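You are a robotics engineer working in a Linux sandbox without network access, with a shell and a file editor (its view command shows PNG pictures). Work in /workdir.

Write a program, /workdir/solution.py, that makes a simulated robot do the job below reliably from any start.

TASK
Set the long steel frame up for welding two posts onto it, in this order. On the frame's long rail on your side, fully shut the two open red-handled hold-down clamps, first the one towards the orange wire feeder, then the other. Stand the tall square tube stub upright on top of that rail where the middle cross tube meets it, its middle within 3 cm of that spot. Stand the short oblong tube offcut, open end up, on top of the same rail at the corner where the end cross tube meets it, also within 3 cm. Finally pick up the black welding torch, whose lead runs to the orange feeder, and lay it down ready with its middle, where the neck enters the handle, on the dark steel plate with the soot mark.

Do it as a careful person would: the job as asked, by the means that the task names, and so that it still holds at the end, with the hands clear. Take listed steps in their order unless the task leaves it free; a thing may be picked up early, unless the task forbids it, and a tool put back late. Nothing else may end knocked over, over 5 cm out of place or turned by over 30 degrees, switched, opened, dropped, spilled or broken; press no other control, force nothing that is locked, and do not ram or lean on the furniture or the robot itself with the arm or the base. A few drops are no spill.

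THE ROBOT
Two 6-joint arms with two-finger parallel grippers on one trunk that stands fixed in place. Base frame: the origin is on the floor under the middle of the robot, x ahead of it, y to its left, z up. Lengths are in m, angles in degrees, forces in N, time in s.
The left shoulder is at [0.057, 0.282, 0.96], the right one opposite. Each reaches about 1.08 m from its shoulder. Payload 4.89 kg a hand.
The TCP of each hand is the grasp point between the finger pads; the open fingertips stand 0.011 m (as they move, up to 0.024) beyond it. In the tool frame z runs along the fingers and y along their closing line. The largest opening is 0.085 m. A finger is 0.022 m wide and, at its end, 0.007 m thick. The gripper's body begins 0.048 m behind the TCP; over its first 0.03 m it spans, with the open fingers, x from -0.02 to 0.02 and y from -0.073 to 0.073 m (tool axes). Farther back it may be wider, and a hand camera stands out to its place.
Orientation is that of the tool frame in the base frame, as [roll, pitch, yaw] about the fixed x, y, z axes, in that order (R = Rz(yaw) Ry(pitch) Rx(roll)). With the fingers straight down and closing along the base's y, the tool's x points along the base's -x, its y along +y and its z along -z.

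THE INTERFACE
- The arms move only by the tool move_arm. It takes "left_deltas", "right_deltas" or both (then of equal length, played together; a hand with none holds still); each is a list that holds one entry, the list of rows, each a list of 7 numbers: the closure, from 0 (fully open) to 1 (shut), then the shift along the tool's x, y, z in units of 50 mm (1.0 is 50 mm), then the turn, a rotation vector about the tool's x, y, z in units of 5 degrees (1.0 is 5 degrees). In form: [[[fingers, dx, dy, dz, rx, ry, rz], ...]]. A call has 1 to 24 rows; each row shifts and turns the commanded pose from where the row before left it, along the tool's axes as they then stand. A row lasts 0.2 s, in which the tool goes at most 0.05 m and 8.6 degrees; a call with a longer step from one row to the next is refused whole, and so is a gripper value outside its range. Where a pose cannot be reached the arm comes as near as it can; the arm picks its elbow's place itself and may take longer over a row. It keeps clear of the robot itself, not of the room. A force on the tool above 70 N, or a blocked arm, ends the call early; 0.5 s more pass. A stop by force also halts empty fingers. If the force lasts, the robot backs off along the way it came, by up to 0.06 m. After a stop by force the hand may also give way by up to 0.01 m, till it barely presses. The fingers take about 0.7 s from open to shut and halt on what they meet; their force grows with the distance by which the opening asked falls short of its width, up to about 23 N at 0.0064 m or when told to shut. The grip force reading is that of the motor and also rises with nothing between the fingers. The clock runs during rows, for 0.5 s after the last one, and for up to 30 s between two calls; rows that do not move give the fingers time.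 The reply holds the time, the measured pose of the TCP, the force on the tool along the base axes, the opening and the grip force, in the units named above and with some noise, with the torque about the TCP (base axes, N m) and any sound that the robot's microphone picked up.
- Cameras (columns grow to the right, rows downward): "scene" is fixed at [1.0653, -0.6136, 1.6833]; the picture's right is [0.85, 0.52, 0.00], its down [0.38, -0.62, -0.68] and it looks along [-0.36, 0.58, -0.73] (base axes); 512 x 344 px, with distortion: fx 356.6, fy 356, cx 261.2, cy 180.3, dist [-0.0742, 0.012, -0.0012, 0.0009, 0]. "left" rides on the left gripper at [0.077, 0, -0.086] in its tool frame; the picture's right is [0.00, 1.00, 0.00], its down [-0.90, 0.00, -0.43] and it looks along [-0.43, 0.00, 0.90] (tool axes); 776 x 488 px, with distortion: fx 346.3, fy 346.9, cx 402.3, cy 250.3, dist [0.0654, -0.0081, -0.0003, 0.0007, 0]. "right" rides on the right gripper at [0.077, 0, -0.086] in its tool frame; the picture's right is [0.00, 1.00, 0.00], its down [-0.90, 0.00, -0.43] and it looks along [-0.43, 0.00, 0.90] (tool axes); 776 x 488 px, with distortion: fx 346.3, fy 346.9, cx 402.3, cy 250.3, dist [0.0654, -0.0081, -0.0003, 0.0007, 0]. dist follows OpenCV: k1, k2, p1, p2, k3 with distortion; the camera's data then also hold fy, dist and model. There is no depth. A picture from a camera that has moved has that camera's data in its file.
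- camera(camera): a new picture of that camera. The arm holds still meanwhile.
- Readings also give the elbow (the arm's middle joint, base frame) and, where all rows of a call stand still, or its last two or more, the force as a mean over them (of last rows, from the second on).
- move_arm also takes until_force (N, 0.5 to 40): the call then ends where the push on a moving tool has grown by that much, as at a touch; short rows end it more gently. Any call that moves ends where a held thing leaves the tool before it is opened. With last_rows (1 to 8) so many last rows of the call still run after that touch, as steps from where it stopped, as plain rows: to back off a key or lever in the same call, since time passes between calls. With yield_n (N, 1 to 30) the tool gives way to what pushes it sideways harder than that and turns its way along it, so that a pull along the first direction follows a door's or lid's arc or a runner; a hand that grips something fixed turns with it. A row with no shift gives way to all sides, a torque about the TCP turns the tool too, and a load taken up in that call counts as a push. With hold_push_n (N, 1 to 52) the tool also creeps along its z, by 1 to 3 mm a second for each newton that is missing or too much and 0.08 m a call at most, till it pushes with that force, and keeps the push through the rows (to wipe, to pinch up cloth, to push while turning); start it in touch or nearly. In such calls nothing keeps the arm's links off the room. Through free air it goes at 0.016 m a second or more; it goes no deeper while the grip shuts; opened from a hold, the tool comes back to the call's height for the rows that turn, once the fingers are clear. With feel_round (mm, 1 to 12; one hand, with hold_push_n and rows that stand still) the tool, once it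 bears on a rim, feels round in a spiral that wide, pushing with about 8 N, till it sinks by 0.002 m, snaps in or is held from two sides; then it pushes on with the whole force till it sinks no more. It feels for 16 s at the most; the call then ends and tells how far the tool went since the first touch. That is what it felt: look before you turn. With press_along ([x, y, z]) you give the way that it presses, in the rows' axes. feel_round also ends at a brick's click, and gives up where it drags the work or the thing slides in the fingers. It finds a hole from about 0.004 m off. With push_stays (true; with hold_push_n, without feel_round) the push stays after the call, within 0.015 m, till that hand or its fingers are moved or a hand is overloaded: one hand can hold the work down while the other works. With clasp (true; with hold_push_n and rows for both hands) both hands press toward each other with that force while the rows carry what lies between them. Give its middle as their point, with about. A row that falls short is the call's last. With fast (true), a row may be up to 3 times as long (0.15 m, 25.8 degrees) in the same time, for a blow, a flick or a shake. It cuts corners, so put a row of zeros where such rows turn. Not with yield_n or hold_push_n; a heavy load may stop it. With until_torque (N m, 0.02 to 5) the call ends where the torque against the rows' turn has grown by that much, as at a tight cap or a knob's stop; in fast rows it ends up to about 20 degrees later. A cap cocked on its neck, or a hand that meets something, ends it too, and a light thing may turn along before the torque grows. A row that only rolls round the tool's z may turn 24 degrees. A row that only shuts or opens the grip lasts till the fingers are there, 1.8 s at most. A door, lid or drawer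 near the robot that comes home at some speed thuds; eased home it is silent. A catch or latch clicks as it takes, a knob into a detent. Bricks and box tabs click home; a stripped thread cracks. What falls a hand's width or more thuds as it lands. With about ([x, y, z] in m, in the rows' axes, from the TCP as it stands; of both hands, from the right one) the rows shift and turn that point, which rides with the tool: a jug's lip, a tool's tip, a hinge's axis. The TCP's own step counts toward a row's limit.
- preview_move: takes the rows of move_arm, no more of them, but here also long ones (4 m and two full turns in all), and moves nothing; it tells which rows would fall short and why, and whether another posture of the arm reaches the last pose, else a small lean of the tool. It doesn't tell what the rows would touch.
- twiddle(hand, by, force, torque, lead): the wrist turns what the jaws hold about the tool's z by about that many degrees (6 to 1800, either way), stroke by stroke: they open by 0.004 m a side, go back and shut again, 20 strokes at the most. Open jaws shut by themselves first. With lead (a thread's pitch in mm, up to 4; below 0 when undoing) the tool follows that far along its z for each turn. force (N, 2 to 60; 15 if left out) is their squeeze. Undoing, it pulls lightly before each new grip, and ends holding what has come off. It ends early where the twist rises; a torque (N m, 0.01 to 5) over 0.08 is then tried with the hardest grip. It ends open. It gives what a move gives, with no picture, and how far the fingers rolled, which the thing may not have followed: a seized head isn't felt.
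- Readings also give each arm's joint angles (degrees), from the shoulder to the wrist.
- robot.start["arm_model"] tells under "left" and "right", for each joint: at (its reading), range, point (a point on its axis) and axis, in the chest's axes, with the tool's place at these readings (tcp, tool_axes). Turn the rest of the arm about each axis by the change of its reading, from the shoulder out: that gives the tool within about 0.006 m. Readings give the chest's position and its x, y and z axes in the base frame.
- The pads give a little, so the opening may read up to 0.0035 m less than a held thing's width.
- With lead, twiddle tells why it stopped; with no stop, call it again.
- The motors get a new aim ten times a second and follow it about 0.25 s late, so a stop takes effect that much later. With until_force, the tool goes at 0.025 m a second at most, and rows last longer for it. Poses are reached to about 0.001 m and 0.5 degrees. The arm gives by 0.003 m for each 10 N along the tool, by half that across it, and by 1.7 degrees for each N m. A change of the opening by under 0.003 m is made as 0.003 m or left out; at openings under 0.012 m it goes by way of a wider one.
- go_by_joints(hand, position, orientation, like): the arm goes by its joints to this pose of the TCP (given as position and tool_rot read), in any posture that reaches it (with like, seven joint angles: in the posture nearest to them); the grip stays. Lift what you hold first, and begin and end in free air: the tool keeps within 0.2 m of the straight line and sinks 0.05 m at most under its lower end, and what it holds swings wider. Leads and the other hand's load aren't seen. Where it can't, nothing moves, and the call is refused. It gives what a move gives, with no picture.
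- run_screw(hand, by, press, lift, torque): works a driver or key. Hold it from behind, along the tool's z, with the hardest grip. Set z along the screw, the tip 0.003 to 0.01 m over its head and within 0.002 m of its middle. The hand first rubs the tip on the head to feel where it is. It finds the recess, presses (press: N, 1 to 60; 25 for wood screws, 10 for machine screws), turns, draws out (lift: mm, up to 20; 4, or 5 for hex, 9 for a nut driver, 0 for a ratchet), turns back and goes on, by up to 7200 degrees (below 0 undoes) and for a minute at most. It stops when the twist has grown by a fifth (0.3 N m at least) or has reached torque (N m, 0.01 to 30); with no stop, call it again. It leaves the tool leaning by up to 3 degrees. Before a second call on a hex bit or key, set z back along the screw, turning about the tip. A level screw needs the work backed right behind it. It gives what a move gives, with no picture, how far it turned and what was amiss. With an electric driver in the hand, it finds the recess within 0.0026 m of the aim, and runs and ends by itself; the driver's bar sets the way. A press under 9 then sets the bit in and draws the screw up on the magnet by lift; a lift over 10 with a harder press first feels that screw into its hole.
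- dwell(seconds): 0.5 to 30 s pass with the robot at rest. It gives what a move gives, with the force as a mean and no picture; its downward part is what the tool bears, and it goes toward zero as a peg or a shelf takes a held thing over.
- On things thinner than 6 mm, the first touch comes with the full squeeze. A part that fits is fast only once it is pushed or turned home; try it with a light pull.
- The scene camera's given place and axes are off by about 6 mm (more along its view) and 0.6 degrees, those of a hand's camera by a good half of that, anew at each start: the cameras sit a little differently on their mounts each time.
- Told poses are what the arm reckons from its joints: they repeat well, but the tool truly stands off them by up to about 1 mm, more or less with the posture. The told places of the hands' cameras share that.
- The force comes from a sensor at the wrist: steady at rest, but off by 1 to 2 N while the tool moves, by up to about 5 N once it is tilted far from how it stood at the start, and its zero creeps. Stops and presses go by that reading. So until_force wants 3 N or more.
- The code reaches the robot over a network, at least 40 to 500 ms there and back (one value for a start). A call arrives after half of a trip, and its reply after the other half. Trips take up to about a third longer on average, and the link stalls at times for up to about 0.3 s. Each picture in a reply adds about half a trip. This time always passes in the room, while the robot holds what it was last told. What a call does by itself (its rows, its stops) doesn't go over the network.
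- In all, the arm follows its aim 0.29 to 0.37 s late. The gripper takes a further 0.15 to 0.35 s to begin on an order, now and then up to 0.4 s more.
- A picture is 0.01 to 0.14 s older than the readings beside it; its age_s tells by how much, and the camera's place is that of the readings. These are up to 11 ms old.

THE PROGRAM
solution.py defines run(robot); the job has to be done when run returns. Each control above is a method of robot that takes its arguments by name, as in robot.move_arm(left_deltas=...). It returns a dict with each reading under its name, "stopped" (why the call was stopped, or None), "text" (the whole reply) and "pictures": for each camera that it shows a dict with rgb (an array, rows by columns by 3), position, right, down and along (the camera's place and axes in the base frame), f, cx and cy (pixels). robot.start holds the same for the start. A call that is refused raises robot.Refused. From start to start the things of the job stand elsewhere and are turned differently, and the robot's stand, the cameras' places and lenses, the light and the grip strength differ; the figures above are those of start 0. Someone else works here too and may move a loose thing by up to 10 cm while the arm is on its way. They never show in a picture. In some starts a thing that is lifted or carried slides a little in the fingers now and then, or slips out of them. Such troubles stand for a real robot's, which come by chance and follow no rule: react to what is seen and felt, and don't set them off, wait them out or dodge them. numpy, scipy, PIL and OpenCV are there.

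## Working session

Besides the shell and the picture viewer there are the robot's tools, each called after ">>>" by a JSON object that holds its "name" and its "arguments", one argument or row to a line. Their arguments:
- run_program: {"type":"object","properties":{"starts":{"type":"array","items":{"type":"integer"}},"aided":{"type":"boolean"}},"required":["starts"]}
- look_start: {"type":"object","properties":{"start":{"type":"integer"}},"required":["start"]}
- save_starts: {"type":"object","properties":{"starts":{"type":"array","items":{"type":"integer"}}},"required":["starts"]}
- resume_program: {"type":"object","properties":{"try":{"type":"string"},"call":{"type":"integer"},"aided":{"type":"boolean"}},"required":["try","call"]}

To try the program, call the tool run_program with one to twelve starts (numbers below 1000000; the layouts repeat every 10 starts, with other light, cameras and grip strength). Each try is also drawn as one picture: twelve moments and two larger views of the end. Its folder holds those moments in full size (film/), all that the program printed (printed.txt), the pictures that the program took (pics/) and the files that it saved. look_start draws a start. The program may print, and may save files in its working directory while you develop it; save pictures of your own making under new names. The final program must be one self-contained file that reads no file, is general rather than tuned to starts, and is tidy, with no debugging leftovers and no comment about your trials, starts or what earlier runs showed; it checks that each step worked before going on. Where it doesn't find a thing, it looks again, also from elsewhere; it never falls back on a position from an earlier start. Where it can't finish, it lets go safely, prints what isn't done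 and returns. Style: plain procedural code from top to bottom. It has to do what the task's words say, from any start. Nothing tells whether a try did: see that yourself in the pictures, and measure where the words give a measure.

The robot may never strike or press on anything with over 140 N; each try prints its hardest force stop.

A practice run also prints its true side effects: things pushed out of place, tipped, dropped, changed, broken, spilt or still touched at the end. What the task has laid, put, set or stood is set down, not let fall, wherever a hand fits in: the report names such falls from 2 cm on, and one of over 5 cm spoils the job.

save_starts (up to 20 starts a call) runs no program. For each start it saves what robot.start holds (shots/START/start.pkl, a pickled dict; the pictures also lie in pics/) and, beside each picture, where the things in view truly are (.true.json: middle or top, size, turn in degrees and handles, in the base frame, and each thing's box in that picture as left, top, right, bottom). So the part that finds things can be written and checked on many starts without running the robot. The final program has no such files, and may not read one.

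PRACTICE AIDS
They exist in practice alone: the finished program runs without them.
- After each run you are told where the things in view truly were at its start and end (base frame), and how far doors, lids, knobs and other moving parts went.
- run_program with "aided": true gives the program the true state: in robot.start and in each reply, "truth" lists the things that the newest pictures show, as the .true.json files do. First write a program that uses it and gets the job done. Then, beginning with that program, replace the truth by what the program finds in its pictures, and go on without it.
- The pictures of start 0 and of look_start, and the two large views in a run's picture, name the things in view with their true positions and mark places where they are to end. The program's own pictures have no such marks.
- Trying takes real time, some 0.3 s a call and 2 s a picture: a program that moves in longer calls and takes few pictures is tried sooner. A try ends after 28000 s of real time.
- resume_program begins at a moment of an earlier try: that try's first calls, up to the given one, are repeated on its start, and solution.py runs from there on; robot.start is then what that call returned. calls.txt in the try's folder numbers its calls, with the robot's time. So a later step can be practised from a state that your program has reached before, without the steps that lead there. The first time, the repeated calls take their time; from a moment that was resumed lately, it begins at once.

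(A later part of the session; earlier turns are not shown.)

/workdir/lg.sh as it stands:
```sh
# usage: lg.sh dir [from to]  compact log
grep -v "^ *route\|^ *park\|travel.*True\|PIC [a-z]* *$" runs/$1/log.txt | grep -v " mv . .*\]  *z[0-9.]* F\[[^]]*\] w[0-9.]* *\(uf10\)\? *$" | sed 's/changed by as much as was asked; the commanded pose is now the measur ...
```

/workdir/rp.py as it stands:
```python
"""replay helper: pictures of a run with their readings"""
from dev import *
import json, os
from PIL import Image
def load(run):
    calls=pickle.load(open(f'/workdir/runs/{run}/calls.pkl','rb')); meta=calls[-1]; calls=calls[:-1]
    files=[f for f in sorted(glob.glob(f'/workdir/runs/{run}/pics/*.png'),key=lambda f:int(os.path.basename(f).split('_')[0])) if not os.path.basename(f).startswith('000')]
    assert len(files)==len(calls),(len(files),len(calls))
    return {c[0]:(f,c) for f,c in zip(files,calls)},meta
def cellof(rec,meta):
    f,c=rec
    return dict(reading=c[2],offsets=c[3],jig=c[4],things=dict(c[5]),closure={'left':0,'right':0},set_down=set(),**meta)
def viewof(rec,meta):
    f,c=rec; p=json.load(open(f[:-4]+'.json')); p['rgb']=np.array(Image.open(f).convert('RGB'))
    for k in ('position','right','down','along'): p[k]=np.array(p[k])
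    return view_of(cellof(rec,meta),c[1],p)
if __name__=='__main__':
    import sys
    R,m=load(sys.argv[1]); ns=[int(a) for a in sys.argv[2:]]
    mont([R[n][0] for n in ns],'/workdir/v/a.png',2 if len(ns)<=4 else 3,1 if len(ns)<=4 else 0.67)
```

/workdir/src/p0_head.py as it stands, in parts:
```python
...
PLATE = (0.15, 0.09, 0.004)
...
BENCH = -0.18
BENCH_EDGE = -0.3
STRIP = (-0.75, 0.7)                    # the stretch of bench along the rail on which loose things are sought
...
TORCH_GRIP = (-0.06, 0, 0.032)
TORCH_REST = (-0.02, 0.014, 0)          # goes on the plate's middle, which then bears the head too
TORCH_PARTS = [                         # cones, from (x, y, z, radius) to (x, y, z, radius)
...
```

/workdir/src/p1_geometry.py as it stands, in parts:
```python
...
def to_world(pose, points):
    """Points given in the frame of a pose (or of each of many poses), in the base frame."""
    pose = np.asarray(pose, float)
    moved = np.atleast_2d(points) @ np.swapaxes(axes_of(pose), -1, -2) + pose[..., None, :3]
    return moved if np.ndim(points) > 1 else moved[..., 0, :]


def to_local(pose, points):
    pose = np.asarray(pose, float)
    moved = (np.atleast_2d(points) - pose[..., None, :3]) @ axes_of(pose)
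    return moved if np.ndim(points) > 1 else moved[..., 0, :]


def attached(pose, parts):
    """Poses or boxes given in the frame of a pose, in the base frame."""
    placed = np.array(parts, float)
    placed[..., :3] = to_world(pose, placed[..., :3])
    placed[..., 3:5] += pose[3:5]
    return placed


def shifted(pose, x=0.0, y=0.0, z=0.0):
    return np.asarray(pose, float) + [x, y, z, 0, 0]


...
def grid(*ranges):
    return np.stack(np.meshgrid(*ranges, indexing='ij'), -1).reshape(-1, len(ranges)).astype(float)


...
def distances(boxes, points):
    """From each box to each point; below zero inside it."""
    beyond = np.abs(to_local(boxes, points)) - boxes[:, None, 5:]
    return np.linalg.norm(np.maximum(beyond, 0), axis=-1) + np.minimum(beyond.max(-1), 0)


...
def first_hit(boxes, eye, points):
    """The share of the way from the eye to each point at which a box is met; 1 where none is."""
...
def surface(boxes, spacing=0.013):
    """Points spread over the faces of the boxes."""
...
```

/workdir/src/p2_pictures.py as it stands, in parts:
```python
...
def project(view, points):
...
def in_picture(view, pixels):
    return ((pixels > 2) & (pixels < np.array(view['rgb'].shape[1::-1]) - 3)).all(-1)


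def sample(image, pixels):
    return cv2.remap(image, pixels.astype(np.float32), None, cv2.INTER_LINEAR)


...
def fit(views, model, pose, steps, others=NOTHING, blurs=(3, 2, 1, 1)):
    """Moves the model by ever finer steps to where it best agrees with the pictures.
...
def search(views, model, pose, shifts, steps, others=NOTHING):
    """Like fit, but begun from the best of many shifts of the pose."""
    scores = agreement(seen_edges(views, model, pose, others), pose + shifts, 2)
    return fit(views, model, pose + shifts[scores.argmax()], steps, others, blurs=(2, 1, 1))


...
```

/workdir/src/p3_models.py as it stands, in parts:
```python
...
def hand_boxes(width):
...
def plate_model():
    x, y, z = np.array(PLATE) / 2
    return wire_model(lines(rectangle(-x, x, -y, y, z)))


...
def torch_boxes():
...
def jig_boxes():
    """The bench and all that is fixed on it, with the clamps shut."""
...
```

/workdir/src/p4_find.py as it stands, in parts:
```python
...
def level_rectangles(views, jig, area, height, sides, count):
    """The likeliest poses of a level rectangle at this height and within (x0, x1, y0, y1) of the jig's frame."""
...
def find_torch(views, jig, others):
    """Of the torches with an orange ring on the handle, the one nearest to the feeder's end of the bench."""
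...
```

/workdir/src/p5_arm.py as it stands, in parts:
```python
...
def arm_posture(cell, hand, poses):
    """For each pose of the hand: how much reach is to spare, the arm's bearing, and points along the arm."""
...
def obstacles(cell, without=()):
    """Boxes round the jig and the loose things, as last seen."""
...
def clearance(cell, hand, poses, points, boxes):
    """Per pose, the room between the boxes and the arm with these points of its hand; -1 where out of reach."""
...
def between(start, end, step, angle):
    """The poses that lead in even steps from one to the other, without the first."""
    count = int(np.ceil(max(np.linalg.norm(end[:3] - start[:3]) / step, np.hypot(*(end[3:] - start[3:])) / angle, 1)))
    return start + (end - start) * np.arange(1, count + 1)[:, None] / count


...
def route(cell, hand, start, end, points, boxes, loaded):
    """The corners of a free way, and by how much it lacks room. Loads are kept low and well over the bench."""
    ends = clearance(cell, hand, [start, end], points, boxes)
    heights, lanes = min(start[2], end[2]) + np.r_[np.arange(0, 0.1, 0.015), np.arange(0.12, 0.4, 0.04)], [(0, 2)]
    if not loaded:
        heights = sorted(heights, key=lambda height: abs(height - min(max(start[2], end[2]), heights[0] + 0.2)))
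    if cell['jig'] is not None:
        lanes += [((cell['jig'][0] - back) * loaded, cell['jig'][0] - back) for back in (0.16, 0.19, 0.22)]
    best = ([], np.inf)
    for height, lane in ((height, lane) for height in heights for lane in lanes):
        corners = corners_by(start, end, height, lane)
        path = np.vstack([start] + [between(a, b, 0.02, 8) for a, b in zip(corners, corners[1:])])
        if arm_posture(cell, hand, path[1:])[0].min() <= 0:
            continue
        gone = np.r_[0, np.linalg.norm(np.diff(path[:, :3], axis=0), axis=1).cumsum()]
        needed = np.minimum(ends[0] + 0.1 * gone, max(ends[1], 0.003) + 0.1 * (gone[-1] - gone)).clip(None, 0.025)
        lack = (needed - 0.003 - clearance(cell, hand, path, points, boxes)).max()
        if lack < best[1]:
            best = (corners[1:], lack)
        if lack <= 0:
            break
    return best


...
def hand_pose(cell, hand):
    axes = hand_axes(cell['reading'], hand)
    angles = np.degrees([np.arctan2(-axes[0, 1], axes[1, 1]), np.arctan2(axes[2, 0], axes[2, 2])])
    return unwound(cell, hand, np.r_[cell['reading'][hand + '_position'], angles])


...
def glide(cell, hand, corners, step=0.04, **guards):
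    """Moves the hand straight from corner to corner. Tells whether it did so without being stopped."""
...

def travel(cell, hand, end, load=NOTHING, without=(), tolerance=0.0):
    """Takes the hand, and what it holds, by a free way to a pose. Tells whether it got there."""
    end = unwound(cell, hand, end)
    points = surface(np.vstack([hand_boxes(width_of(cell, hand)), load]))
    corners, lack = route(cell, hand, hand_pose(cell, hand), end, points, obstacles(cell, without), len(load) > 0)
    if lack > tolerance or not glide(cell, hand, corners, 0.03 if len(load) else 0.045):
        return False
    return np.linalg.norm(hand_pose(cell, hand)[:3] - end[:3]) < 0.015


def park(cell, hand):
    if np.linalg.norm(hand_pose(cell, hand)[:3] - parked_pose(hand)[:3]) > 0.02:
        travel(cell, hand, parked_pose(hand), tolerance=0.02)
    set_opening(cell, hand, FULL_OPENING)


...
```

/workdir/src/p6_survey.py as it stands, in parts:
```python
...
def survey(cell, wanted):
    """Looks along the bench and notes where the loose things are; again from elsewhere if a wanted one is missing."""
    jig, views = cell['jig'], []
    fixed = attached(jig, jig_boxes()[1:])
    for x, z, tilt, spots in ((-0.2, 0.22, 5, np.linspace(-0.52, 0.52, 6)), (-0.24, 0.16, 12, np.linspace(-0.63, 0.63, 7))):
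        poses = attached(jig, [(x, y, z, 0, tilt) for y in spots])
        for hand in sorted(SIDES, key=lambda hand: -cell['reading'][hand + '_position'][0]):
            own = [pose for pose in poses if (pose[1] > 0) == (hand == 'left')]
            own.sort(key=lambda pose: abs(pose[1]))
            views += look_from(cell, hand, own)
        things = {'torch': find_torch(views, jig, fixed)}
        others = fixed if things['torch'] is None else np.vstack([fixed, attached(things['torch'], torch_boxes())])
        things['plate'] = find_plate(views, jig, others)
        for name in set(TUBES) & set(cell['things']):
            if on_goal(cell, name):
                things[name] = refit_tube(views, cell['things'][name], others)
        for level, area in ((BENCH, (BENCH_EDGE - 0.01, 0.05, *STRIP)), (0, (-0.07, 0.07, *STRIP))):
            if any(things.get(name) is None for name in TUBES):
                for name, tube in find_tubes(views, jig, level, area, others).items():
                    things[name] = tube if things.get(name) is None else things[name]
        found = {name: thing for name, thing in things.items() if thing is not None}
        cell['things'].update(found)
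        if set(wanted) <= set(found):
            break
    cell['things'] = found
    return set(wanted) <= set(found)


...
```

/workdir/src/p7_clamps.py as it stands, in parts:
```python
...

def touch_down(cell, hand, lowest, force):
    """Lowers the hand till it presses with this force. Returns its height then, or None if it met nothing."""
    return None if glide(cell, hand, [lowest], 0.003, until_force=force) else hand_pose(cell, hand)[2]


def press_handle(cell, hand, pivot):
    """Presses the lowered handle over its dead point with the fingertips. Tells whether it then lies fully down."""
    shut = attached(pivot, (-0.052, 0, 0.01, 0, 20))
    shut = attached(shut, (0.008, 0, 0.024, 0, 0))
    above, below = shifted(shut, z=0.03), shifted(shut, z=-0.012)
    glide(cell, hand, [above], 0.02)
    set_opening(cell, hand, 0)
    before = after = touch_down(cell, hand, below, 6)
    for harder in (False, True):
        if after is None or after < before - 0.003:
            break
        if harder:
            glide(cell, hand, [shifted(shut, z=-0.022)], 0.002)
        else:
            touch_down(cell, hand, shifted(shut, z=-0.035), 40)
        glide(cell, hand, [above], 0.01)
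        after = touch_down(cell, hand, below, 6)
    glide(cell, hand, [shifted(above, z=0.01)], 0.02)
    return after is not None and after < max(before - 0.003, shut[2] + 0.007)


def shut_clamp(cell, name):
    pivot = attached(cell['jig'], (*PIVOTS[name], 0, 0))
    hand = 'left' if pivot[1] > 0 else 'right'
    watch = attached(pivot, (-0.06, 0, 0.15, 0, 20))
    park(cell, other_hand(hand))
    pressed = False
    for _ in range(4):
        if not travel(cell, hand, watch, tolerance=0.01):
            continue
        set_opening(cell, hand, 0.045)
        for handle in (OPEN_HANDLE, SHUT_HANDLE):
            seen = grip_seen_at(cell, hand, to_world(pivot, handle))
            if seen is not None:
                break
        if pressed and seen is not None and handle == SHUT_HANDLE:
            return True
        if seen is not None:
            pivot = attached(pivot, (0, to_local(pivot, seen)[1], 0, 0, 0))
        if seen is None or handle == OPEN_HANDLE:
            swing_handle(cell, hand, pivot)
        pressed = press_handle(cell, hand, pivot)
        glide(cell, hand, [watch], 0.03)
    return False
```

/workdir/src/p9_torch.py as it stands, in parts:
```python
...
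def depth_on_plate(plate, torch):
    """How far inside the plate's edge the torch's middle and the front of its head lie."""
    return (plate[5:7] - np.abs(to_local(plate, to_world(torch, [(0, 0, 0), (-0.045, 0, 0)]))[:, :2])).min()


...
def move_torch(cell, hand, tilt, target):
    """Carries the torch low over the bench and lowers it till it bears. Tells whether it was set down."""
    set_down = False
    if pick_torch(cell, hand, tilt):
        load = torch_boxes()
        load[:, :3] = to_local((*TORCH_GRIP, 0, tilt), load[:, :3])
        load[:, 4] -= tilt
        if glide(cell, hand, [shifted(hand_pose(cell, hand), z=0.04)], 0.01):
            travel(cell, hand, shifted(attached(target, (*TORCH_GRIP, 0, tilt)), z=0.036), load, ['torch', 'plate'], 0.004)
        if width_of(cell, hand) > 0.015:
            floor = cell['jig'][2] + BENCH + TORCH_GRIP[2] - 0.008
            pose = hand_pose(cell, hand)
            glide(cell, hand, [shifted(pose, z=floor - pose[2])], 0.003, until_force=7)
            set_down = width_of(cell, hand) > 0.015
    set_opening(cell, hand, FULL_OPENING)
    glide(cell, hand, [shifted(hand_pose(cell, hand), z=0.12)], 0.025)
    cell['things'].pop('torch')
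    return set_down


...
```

```bash
cd /workdir && sh lg.sh 010_start30 | cut -c1-260; grep -n "survey" runs/010_start3[57]/log.txt | cut -c1-330
```

```text
 true_up_camera -> None{left:[.007 .003 -.006] right:[.000 0 0]}
  search -> ([-.007 -.003 .006 0 0] .745 198.637)
 true_up_camera -> None{left:[.007 .003 -.006] right:[-.004 .003 -.008]}
  search -> ([.004 -.003 .008 0 0] .773 202.293)
 find_jig -> [.897 -.049 .938 -.049 0]
 shut_clamp near -> True
  grip_seen_at left [.799 .198 1.004] -> [.798 .196 1.003]
  swing_handle left [.818 .196 .954 -.049 0] -> None
  press_handle left [.818 .196 .954 -.049 0] -> True
   #22 mv l t45 [.765 .196 .999] z.9985 F[.0, .2, 1.2] w.0000 uf6 STOP  
   #23 mv l t47 [.765 .196 .993] z.9927 F[-1.6, -.5, 4.0] w.0000 uf40 STOP  
   #25 mv l t52 [.766 .197 .993] z.9925 F[-.2, -.1, .7] w.0000 uf6 STOP  
  grip_seen_at left [.799 .196 1.004] -> None
  grip_seen_at left [.775 .197 .962] -> [.772 .197 .960]
 shut_clamp far -> True
  grip_seen_at right [.803 -.283 1.004] -> [.802 -.285 1.003]
  swing_handle right [.822 -.285 .954 -.049 0] -> None
  press_handle right [.822 -.285 .954 -.049 0] -> True
   #44 mv r t83 [.769 -.285 .999] z.9989 F[-.9, 1.3, .0] w.0000 uf6 STOP  
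   #45 mv r t85 [.768 -.285 .993] z.9928 F[-1.4, 1.8, 3.1] w.0000 uf40 STOP adings are from after the stop);  
   #47 mv r t90 [.770 -.284 .993] z.9927 F[-.7, .4, .5] w.0000 uf6 STOP  
  grip_seen_at right [.803 -.285 1.004] -> None
  grip_seen_at right [.779 -.285 .962] -> [.777 -.285 .961]
 survey (stub offcut torch plate) -> True 22s{torch:[.670 .315 .761 -88 0] plate:[.714 .009 .760 65 0 .075 .045 .002] stub:[.655 -.448 .799 -4 0] offcut:[.656 -.142 .775 44 0 .015 .030 .018]}
 stand_tube stub -> True 10s
  plan_tube stub -> (right [.655 -.448 .799 -4 0] [-.009 0 -.016 0 -36] .070) 2s
  move_tube -> None 8s
   pick_tube stub right [.655 -.448 .799 -4 0] [-.009 0 -.016 0 -36] .070 -> [.653 -.444 .802 -.549 0]
    #71 PIC right stub[.653, -.445, .8]/85.0/0 in hand [-.008 .004 -.105 -4 36]
    search -> ([.656 -.446 .800 -4 0] .890 104.683)
    #73 PIC right stub[.653, -.445, .8]/85.0/0 in hand [-.011 .001 -.059 -4 36]
    search -> ([.656 -.446 .800 -5 0] .891 101.474)
    #75 PIC right stub[.653, -.445, .8]/85.0/0 in hand [-.010 0 -.015 -5 36]
    search -> ([.653 -.444 .802 -.549 0] .823 77.949)
   seen_in_hand right [-.009 0 -.016 0 -36] -> [-.009 0 -.017 0 -39]
    #78 PIC right stub[.653, -.445, .846]/85.0/0 in hand [-.010 0 -.015 -5 36]
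    search -> ([-.009 0 -.017 0 -39] .818 76.699)
    search -> ([-.011 0 -.014 0 -33] .797 97.246)
   set_tube_down stub right [-.009 0 -.017 0 -39] -> True 4s
    seen_in_hand right [-.009 0 -.017 0 -39] -> [-.009 -.001 -.017 0 -39]
     #81 PIC right stub[.894, -.049, 1.011]/91.0/3 in hand [-.010 -.001 -.015 .185 39]
     search -> ([-.009 -.001 -.017 0 -39] .757 76.497)
     search -> ([-.009 -.001 -.017 0 -39] .757 76.497)
    #82 mv r t173 [.894 -.048 .999] z.9988 F[-.7, .9, -.3] w.0299 uf4 STOP  
    seen_in_hand right [-.009 -.001 -.017 0 -39] -> [-.010 0 -.016 0 -40]
     #83 PIC right stub[.895, -.049, .981]/91.0/2 in hand [-.010 -.001 -.015 .088 39]
     search -> ([-.010 0 -.016 0 -40] .753 76.359)
     search -> ([-.010 0 -.016 0 -40] .747 76.454)
   #86 PIC right stub[.897, -.049, .98]/9.0/0 in hand [-.009 0 -.097 -.325 39]
   search -> ([.899 -.049 .980 .451 0] .802 105.311)
 stand_tube offcut -> True 11s
  plan_tube offcut -> (left [.656 -.142 .775 314 0 .030 .015 .018] [.000 0 -.018 0 -36 .030 .015 .018] .070) 2s
  move_tube -> None 8s
   pick_tube offcut left [.656 -.142 .775 314 0 .030 .015 .018] [.000 0 -.018 0 -36 .030 .015 .018] .070 -> [.657 -.141 .778 314 0 .030 .015 .018]
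    #91 PIC left offcut[.656, -.139, .777]/-135.0/0 in hand [-.001 .001 -.105 -45 36]
    search -> ([.659 -.143 .775 315 0] .821 113.420)
    #93 PIC left offcut[.656, -.139, .777]/-135.0/0 in hand [-.003 0 -.059 -45 36]
    search -> ([.658 -.141 .777 315 0] .858 103.518)
    #95 PIC left offcut[.656, -.139, .777]/-135.0/0 in hand [-.002 0 -.016 -45 36]
    search -> ([.657 -.141 .778 314 0] .853 89.264)
   seen_in_hand left [.000 0 -.018 0 -36 .030 .015 .018] -> [-.001 0 -.017 0 -36 .030 .015 .018]
    #98 PIC left offcut[.656, -.139, .822]/-135.0/0 in hand [-.001 0 -.016 -45 36]
    search -> ([-.001 0 -.017 0 -36] .843 88.991)
    search -> ([-.001 0 -.017 0 -36] .843 88.991)
   set_tube_down offcut left [-.001 0 -.017 0 -36 .030 .015 .018] -> True 5s
    seen_in_hand left [-.001 0 -.017 0 -36 .030 .015 .018] -> [-.001 0 -.017 0 -36 .030 .015 .018]
     #101 PIC left offcut[.897, .467, .993]/-9.0/1 in hand [-.001 .001 -.016 -.081 37]
     search -> ([-.001 0 -.017 0 -36] .790 88.431)
     search -> ([-.001 0 -.017 0 -36] .790 88.431)
    #102 mv l t224 [.888 .469 .971] z.9710 F[.5, .1, .4] w.0299 uf4 STOP  
    seen_in_hand left [-.001 0 -.017 0 -36 .030 .015 .018] -> [-.001 0 -.017 0 -36 .030 .015 .018]
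     #103 PIC left offcut[.896, .469, .958]/-9.0/0 in hand [-.001 0 -.015 0 36]
     search -> ([-.001 0 -.017 0 -36] .758 88.945)
     search -> ([-.001 0 -.017 0 -36] .758 88.945)
   #106 PIC left offcut[.896, .469, .957]/-9.0/0 in hand [-.001 0 -.097 0 36]
   search -> ([.899 .470 .955 360 0] .822 112.675)
 lay_torch  -> False 69s
  survey (torch plate) -> True 10s{torch:[.670 .315 .761 -88 0] plate:[.715 .009 .760 65 0 .075 .045 .002] offcut:[.898 .470 .954 360 0 .030 .015 .018] stub:[.897 -.051 .978 3 0]}
   search -> ([.898 .470 .954 360 0] .740 143.378)
   search -> ([.897 -.051 .978 3 0] .672 38.996)
  plan_torch  -> (left 10 [.701 -.011 .762 -88 0])
  move_torch left 10 [.701 -.011 .762 -88 0] -> True 7s
   pick_torch left 10 -> True
    #123 PIC left torch[.707, .364, .773]/44.0/103 in hand [-.010 .039 -.139 -87 10]
    search -> ([.671 .314 .761 -88 0] .725 126.020)
    #125 PIC left torch[.707, .364, .773]/44.0/103 in hand [-.002 .038 -.076 -88 10]
    search -> ([.670 .313 .761 -88 0] .666 113.471)
    #127 PIC left torch[.707, .364, .773]/44.0/103 in hand [.007 .038 -.022 -88 10]
    search -> ([.672 .314 .761 -87 0] .663 52.763)
   travel left [.699 .049 .830 -88 10] (torch plate) .004 -> False 6s
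   #130 mv l t289 [.668 .373 .793] z.7934 F[-.3, .2, -7.4] w.0585 uf7 STOP  
  survey (torch plate) -> True 15s{torch:[.670 .315 .760 -88 0] plate:[.715 .009 .760 65 0 .075 .045 .002] offcut:[.898 .470 .954 359 0 .030 .015 .018] stub:[.897 -.050 .978 3 0]}
   search -> ([.898 .470 .954 359 0] .736 143.110)
   search -> ([.897 -.050 .978 3 0] .672 374.286) 2s
  plan_torch  -> (left 10 [.702 -.011 .762 -88 0])
  move_torch left 10 [.702 -.011 .762 -88 0] -> True 9s
   pick_torch left 10 -> True
    #148 PIC left torch[.707, .364, .773]/44.0/103 in hand [-.011 .040 -.139 -87 10]
    search -> ([.671 .313 .760 -88 0] .720 125.795)
    #150 PIC left torch[.707, .364, .773]/44.0/103 in hand [-.002 .037 -.075 -88 10]
    search -> ([.671 .313 .760 -88 0] .713 115.618)
    #152 PIC left torch[.707, .364, .773]/44.0/103 in hand [.007 .038 -.021 -88 10]
    search -> ([.671 .313 .760 -88 0] .618 5.710)
   #156 mv l t362 [.700 .048 .796] z.7963 F[.3, .0, -8.8] w.0580 uf7 STOP  
  survey (torch plate) -> False 27s{torch:[.707 -.010 .761 -87 0] offcut:[.897 .469 .956 359 0 .030 .015 .018] stub:[.897 -.050 .979 -2 0]}
   search -> ([.898 .470 .954 360 0] .748 128.871)
   search -> ([.897 -.051 .978 3 0] .671 378.247) 3s
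   search -> ([.897 .469 .956 359 0] .722 394.624) 3s
   search -> ([.897 -.050 .979 -2 0] .649 479.836) 3s
runs/010_start35/log.txt:99: survey (stub offcut torch plate) -> True 22s{torch:[0.768 0.316 0.758 -87 0.000] plate:[0.813 0.029 0.758 3 0.000 0.075 0.045 0.002] offcut:[0.757 -0.168 0.773 49 0.000 0.015 0.030 0.018] stub:[0.830 -0.286 0.796 20 0.000 0.015 0.015 0.040]}
runs/010_start35/log.txt:220:  survey (torch plate) -> True 10s{torch:[0.768 0.315 0.759 -87 0.000] plate:[0.813 0.029 0.758 3 0.000 0.075 0.045 0.002] offcut:[0.994 0.470 0.954 359 0.000 0.030 0.015 0.018] stub:[0.994 -0.049 0.976 2 0.000 0.015 0.015 0.040]}
runs/010_start35/log.txt:279:  survey (torch plate) -> False 27s{torch:[0.804 0.009 0.759 -87 0.000] offcut:[0.995 0.470 0.954 359 0.000 0.030 0.015 0.018] stub:[0.994 -0.049 0.976 0.927 0.000 0.015 0.015 0.040]}
runs/010_start37/log.txt:99: survey (stub offcut torch plate) -> True 25s{torch:[0.671 0.313 0.759 -87 0.000] plate:[0.758 -0.158 0.760 81 0.000 0.075 0.045 0.002] offcut:[0.655 -0.190 0.777 25 0.000 0.015 0.030 0.018] stub:[0.694 -0.483 0.798 -7 0.000 0.015 0.015 0.040]}
runs/010_start37/log.txt:220:  survey (torch plate) -> True 15s{torch:[0.671 0.313 0.759 -87 0.000] plate:[0.757 -0.158 0.760 81 0.000 0.075 0.045 0.002] stub:[0.895 -0.054 0.979 0.689 0.000 0.015 0.015 0.040] offcut:[0.897 0.467 0.955 360 0.000 0.030 0.015 0.018]}
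runs/010_start37/log.txt:279:  survey (torch plate) -> False 26s{torch:[0.748 -0.180 0.763 -95 0.000] stub:[0.895 -0.053 0.978 -2 0.000 0.015 0.015 0.040] offcut:[0.897 0.467 0.956 359 0.000 0.030 0.015 0.018]}
```

View /workdir/runs/010_start30/film.png

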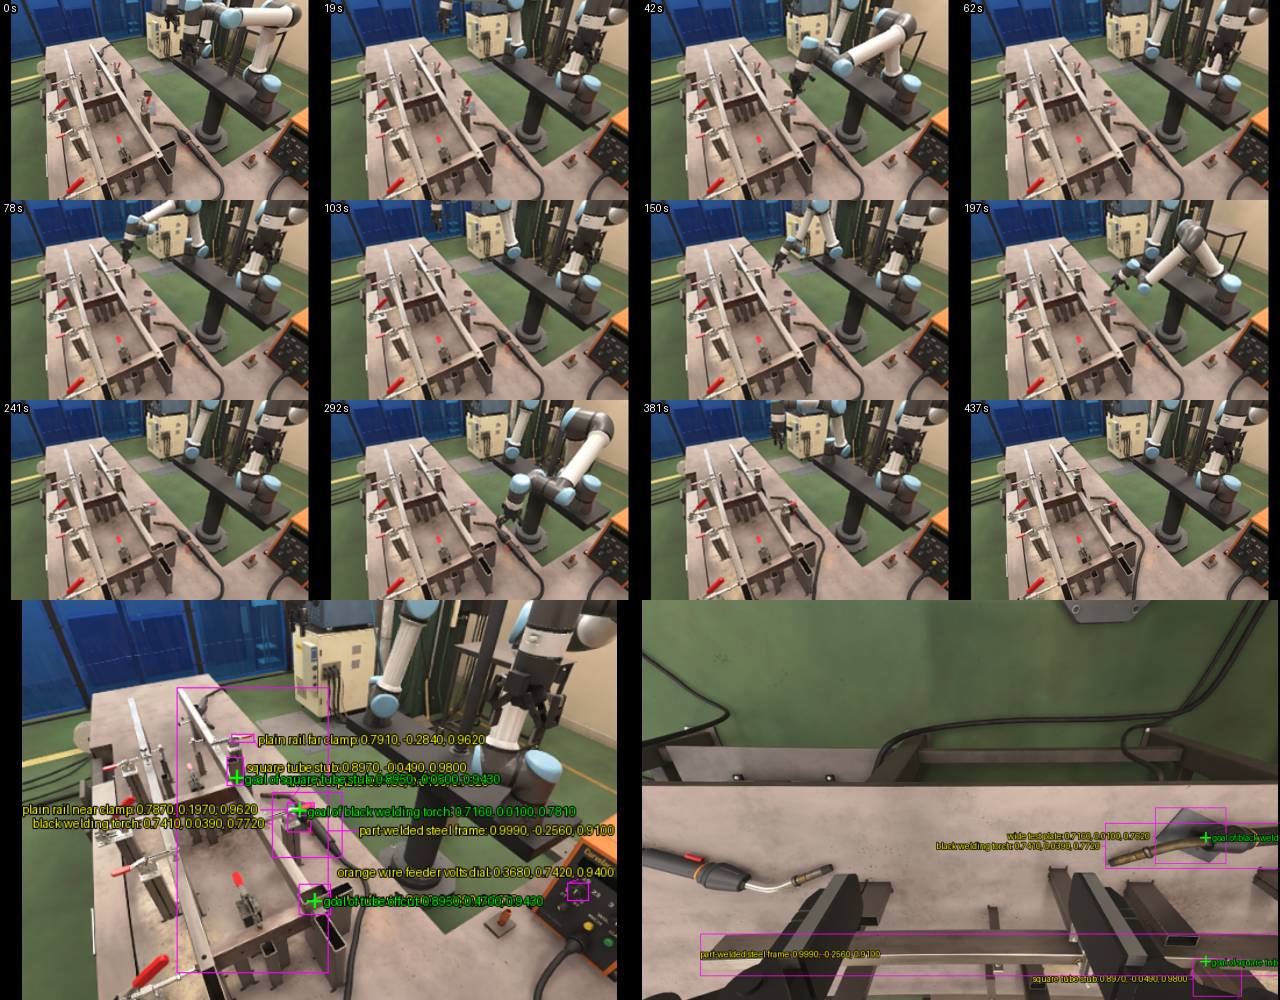

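```bash
cd /workdir && grep -n -A1 "torch plate)" runs/010_start3?/log.txt | grep route | cut -c1-250; grep -n "uf40" runs/010_start3?/log.txt | cut -c1-120; cat > t_r.py <<'E'
from rp import *
R,m=load('010_start30')
c=cellof(R[127],m); hand='left'
load_=torch_boxes(); load_[:, :3] = to_local((*TORCH_GRIP, 0, 10), load_[:, :3]); load_[:, 4] -= 10
start=shifted(hand_pose(c,hand),z=.04); end=np.array([.699,.049,.83,-88,10])
boxes=obstacles(c,['torch','plate'])
for name,pts in (('hand',surface(hand_boxes(.058))),('load',surface(load_))):
  for p in np.vstack([start,between(start,end,.03,8)]):
    d=distances(boxes,to_world(p,pts)).min(1); j=distances(boxes,arm_posture(c,hand,p[None])[2][0]).min(1)-.065
    print(name,p,d.argmin(),'%.3f'%d.min(),j.argmin(),'%.3f'%j.min(),clearance(c,hand,p,pts,boxes))
E
python t_r.py
```

```text
runs/010_start30/log.txt-274-    route -> (([0.677 0.373 0.833 -88 10] [0.677 0.049 0.830 -88 10] [0.699 0.049 0.830 -88 10]) 0.004) 6s
runs/010_start30/log.txt-331-    route -> (([0.677 0.373 0.832 -88 10] [0.677 0.049 0.830 -88 10] [0.700 0.049 0.830 -88 10]) 0.004) 8s
runs/010_start32/log.txt-275-    route -> (([0.761 0.021 0.830 -88 10]) -0.003)
runs/010_start35/log.txt-274-    route -> (([0.775 0.375 0.832 -88 10] [0.775 0.068 0.828 -88 10] [0.797 0.068 0.828 -88 10]) 0.004) 5s
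runs/010_start37/log.txt-274-    route -> (([0.674 0.371 0.831 -88 10] [0.674 -0.122 0.830 -96 10] [0.747 -0.122 0.830 -96 10]) 0.002) 5s
runs/010_start30/log.txt:51:   #23 mv l t47 [0.765 0.196 0.993] z0.9927 F[-1.6, -0.5, 4.0] w0.0000 uf40 STOP the command
runs/010_start30/log.txt:86:   #45 mv r t85 [0.768 -0.285 0.993] z0.9928 F[-1.4, 1.8, 3.1] w0.0000 uf40 STOP adings are 
runs/010_start32/log.txt:51:   #23 mv l t49 [0.865 0.146 0.993] z0.9925 F[-1.1, -0.7, 1.6] w0.0000 uf40 STOP adings are 
runs/010_start32/log.txt:86:   #45 mv r t89 [0.866 -0.334 0.993] z0.9925 F[-2.4, 1.0, 1.3] w0.0000 uf40 STOP adings are 
runs/010_start35/log.txt:51:   #23 mv l t51 [0.864 0.196 0.993] z0.9926 F[-3.9, -0.1, 5.5] w0.0000 uf40 STOP the command
runs/010_start35/log.txt:86:   #45 mv r t92 [0.867 -0.285 0.993] z0.9928 F[-1.9, 0.1, 2.6] w0.0000 uf40 STOP the command
runs/010_start37/log.txt:51:   #23 mv l t49 [0.764 0.195 0.993] z0.9926 F[-0.6, 0.0, 5.1] w0.0000 uf40 STOP the commande
runs/010_start37/log.txt:86:   #45 mv r t87 [0.765 -0.283 0.992] z0.9917 F[0.5, -0.1, 3.6] w0.0000 uf40 STOP the command
hand [  0.6687   0.3736   0.8333 -87.8      9.8   ] 0 0.056 4 0.132 [0.0561]
hand [  0.6715   0.3441   0.833  -87.8182   9.8182] 0 0.056 4 0.137 [0.0558]
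hand [  0.6742   0.3146   0.8327 -87.8364   9.8364] 0 0.055 16 0.132 [0.0555]
hand [  0.677    0.2851   0.8324 -87.8545   9.8545] 0 0.055 16 0.109 [0.0552]
hand [  0.6797   0.2556   0.8321 -87.8727   9.8727] 16 0.033 16 0.089 [0.0327]
hand [  0.6825   0.2261   0.8318 -87.8909   9.8909] 16 0.012 16 0.073 [0.0124]
hand [  0.6852   0.1965   0.8315 -87.9091   9.9091] 16 0.011 16 0.061 [0.0112]
hand [  0.688    0.167    0.8312 -87.9273   9.9273] 16 0.014 16 0.055 [0.0139]
hand [  0.6907   0.1375   0.8309 -87.9455   9.9455] 16 0.017 16 0.054 [0.0175]
hand [  0.6935   0.108    0.8306 -87.9636   9.9636] 16 0.027 16 0.058 [0.0274]
hand [  0.6962   0.0785   0.8303 -87.9818   9.9818] 16 0.047 16 0.069 [0.0465]
hand [  0.699   0.049   0.83  -88.     10.   ] 16 0.049 16 0.084 [0.0492]
load [  0.6687   0.3736   0.8333 -87.8      9.8   ] 0 0.029 4 0.132 [0.0287]
load [  0.6715   0.3441   0.833  -87.8182   9.8182] 0 0.028 4 0.137 [0.0284]
load [  0.6742   0.3146   0.8327 -87.8364   9.8364] 0 0.028 16 0.132 [0.028]
load [  0.677    0.2851   0.8324 -87.8545   9.8545] 0 0.028 16 0.109 [0.0277]
load [  0.6797   0.2556   0.8321 -87.8727   9.8727] 0 0.027 16 0.089 [0.0273]
load [  0.6825   0.2261   0.8318 -87.8909   9.8909] 0 0.027 16 0.073 [0.027]
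load [  0.6852   0.1965   0.8315 -87.9091   9.9091] 0 0.027 16 0.061 [0.0266]
load [  0.688    0.167    0.8312 -87.9273   9.9273] 0 0.026 16 0.055 [0.0263]
load [  0.6907   0.1375   0.8309 -87.9455   9.9455] 0 0.026 16 0.054 [0.0259]
load [  0.6935   0.108    0.8306 -87.9636   9.9636] 0 0.026 16 0.058 [0.0256]
load [  0.6962   0.0785   0.8303 -87.9818   9.9818] 0 0.025 16 0.069 [0.0252]
load [  0.699   0.049   0.83  -88.     10.   ] 0 0.025 16 0.084 [0.0249]
```

```bash
cd /workdir && cat > ed.py <<'E'
def sub(f,a,b,n=1):
    f='/workdir/src/'+f; s=open(f).read(); assert a in s,(f,a); open(f,'w').write(s.replace(a,b,n))
def func(f,name,new):
    import re
    f='/workdir/src/'+f; s=open(f).read(); a=s.index('def '+name+'('); m=re.search(r'\n\n\n(?=\S)|\n\n\n$|\Z',s[a:]); 
    open(f,'w').write(s[:a]+new.strip('\n')+(s[a+m.start():] or '\n\n\n'))
E
python - <<'E'
import sys; sys.path.insert(0,'/workdir')
from ed import *
sub('p0_head.py','(-0.02, 0.014, 0)          #','(-0.027, 0.009, 0)         #')
sub('p9_torch.py','(-0.045, 0, 0)]','(-0.06, 0, 0)]')
sub('p9_torch.py','the front of its head','the bulge of its head')
sub('p9_torch.py',"load, ['torch', 'plate'], 0.004)","load, ['torch', 'plate'])")
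sub('p5_arm.py','(0.16, 0.19, 0.22)','(0.16, 0.19, 0.22, 0.235)')
sub('p5_arm.py','lack = (needed - 0.003 - clearance(cell, hand, path, points, boxes)).max()','lack = ((needed - 0.003 - clearance(cell, hand, path, points, boxes)) / needed.clip(0.005)).max()')
sub('p5_arm.py','and by how much it lacks room. Loads are kept low and well over the bench','and the share of the wanted room that it lacks. Loads stay low over the bench')
sub('p5_arm.py','tolerance=0.0)','tolerance=0.45)')
sub('p5_arm.py','tolerance=0.02)','tolerance=0.85)')
sub('p5_arm.py',', tolerance=0.01)',')')
sub('p7_clamps.py',', tolerance=0.01)',')')
sub('p8_tubes.py',', tolerance=0.01)',')')
func('p7_clamps.py','touch_down','''
def touch_down(cell, hand, lowest, force, step=0.003):
    """Lowers the hand till it presses with this force. Returns its height then, or None if it met nothing."""
    return None if glide(cell, hand, [lowest], step, until_force=force) else hand_pose(cell, hand)[2]
''')
sub('p7_clamps.py','z=-0.035), 40)','z=-0.035), 40, 0.0012)')
func('p4_find.py','find_plate','''
def find_plate(views, jig, others, last_seen):
    tops = level_rectangles(views, jig, (BENCH_EDGE - 0.06, 0, *STRIP), BENCH + PLATE[2], PLATE[:2], 6)
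    guesses = [shifted(top, z=-PLATE[2] / 2) for top in tops] + ([] if last_seen is None else [last_seen[:5]])
    best, plate = 0.4, None
    for guess in guesses:
        pose, score, amount = fit(views, plate_model(), guess, (0.002, 0.002, 0, 2, 0), others)
        if score > best and amount > 120 and bluish(views, pose, others):
            best, plate = score, np.r_[pose, np.array(PLATE) / 2]
    return plate
''')
func('p4_find.py','bluish','''
def bluish(views, plate, others):
    """Whether a plate in this pose would be of blued steel, compared with the bench round it."""
    face = grid(np.linspace(-1, 1, 24), np.linspace(-1, 1, 16), [0]) * PLATE / 2
    rim = face[np.abs(face / PLATE).max(1) > 0.49]
    tints = []
    for points in (to_world(plate, 0.9 * face), to_world(plate, 1.35 * rim)):
        colours = []
        for view in views:
            pixels = project(view, points)
            seen = in_picture(view, pixels) & (first_hit(np.vstack([view['hand'], others]), view['eye'], points) >= 1)
            colours.append(sample(view['rgb'], pixels[None])[0][seen] + 10.0)
        red, _, blue = np.vstack(colours).T
        tints.append(np.median(blue / red) if len(red) else np.nan)
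    return tints[0] > 1.1 * tints[1]
''')
sub('p6_survey.py',"find_plate(views, jig, others)","find_plate(views, jig, others, cell['things'].get('plate'))")
E
cat > t_p.py <<'E'
from rp import *
import sys
for run in sys.argv[1:]:
    R,m=load(run); ns=sorted(R)[-13:-7] if run!='010_start32' else sorted(R)[-6:]
    V=[viewof(R[n],m) for n in ns]; c=cellof(R[ns[0]],m); jig=c['jig']; fixed=attached(jig,jig_boxes()[1:])
    t=find_torch(V,jig,fixed); oth=np.vstack([fixed,attached(t,torch_boxes())])
    print(run,ns,t,find_plate(V,jig,oth,None),find_plate(V,jig,oth,c['things']['plate']),fit(V,plate_model(),c['things']['plate'][:5],(0.002, 0.002, 0, 2, 0),oth)[1:])
E
python t_p.py 010_start30 010_start32 010_start35 010_start37; sh build.sh
```

```text
010_start30 [160, 162, 164, 167, 169, 171] [  0.7063  -0.0099   0.7604 -87.0625   0.    ] None [ 0.7147  0.009   0.7597 65.2014  0.      0.075   0.045   0.002 ] (np.float64(0.5582449858433649), np.float64(346.5389419029185))
010_start32 [136, 138, 140, 143, 145, 147] [  0.7683  -0.0385   0.7678 -87.75     0.    ] [  0.7765  -0.0184   0.7603 161.7053   0.       0.075    0.045    0.002 ] [  0.7765  -0.0184   0.7603 161.7053   0.       0.075    0.045    0.002 ] (np.float64(0.5858970905046152), np.float64(382.4689622958279))
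010_start35 [135, 137, 139, 142, 144, 146] [  0.8038   0.009    0.7594 -86.6875   0.    ] None [0.8126 0.0291 0.7579 2.9269 0.     0.075  0.045  0.002 ] (np.float64(0.7055210524575029), np.float64(390.74216505449823))
010_start37 [135, 137, 139, 142, 144, 146] [  0.7481  -0.1799   0.7634 -94.625    0.    ] [ 0.7572 -0.1579  0.7604 81.1891  0.      0.075   0.045   0.002 ] [ 0.7572 -0.1579  0.7604 81.1891  0.      0.075   0.045   0.002 ] (np.float64(0.6901874168620665), np.float64(368.72083385789074))
1275 solution.py
```

```bash
cd /workdir && cat > sm.py <<'E'
import sys,glob,re
for d in sorted(glob.glob('/workdir/runs/%s_*'%sys.argv[1])):
    L=open(d+'/log.txt').read().split('\n'); n=lambda k:sum(l.strip().startswith(k) for l in L)
    ev=[]
    for l in L:
        s=l.strip()
        if 'heard' in s or ('STOP' in s and not re.search(r'uf(4|6|7|40) STOP the commanded',s)): ev.append(re.sub(r' \[.*?\] z',' z',s)[:40]+'..'+s[-45:])
        elif re.match(r'(travel|pick_|set_tube|survey|press_|plan_|shut_|move_torch|lower_)',s) and re.search(r'-> (False|None)',s): ev.append(s.split()[0]+':'+re.search(r'-> (\w+)',s).group(1))
    print(d.split('/')[-1],'tube',n('move_tube'),'torch',n('move_torch'),'survey',n('survey'),'swing',n('swing'),open(d+'/printed.txt').read().strip()[-60:],*['\n     '+e for e in ev[:12]])
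E
```

```text
(no output)
```

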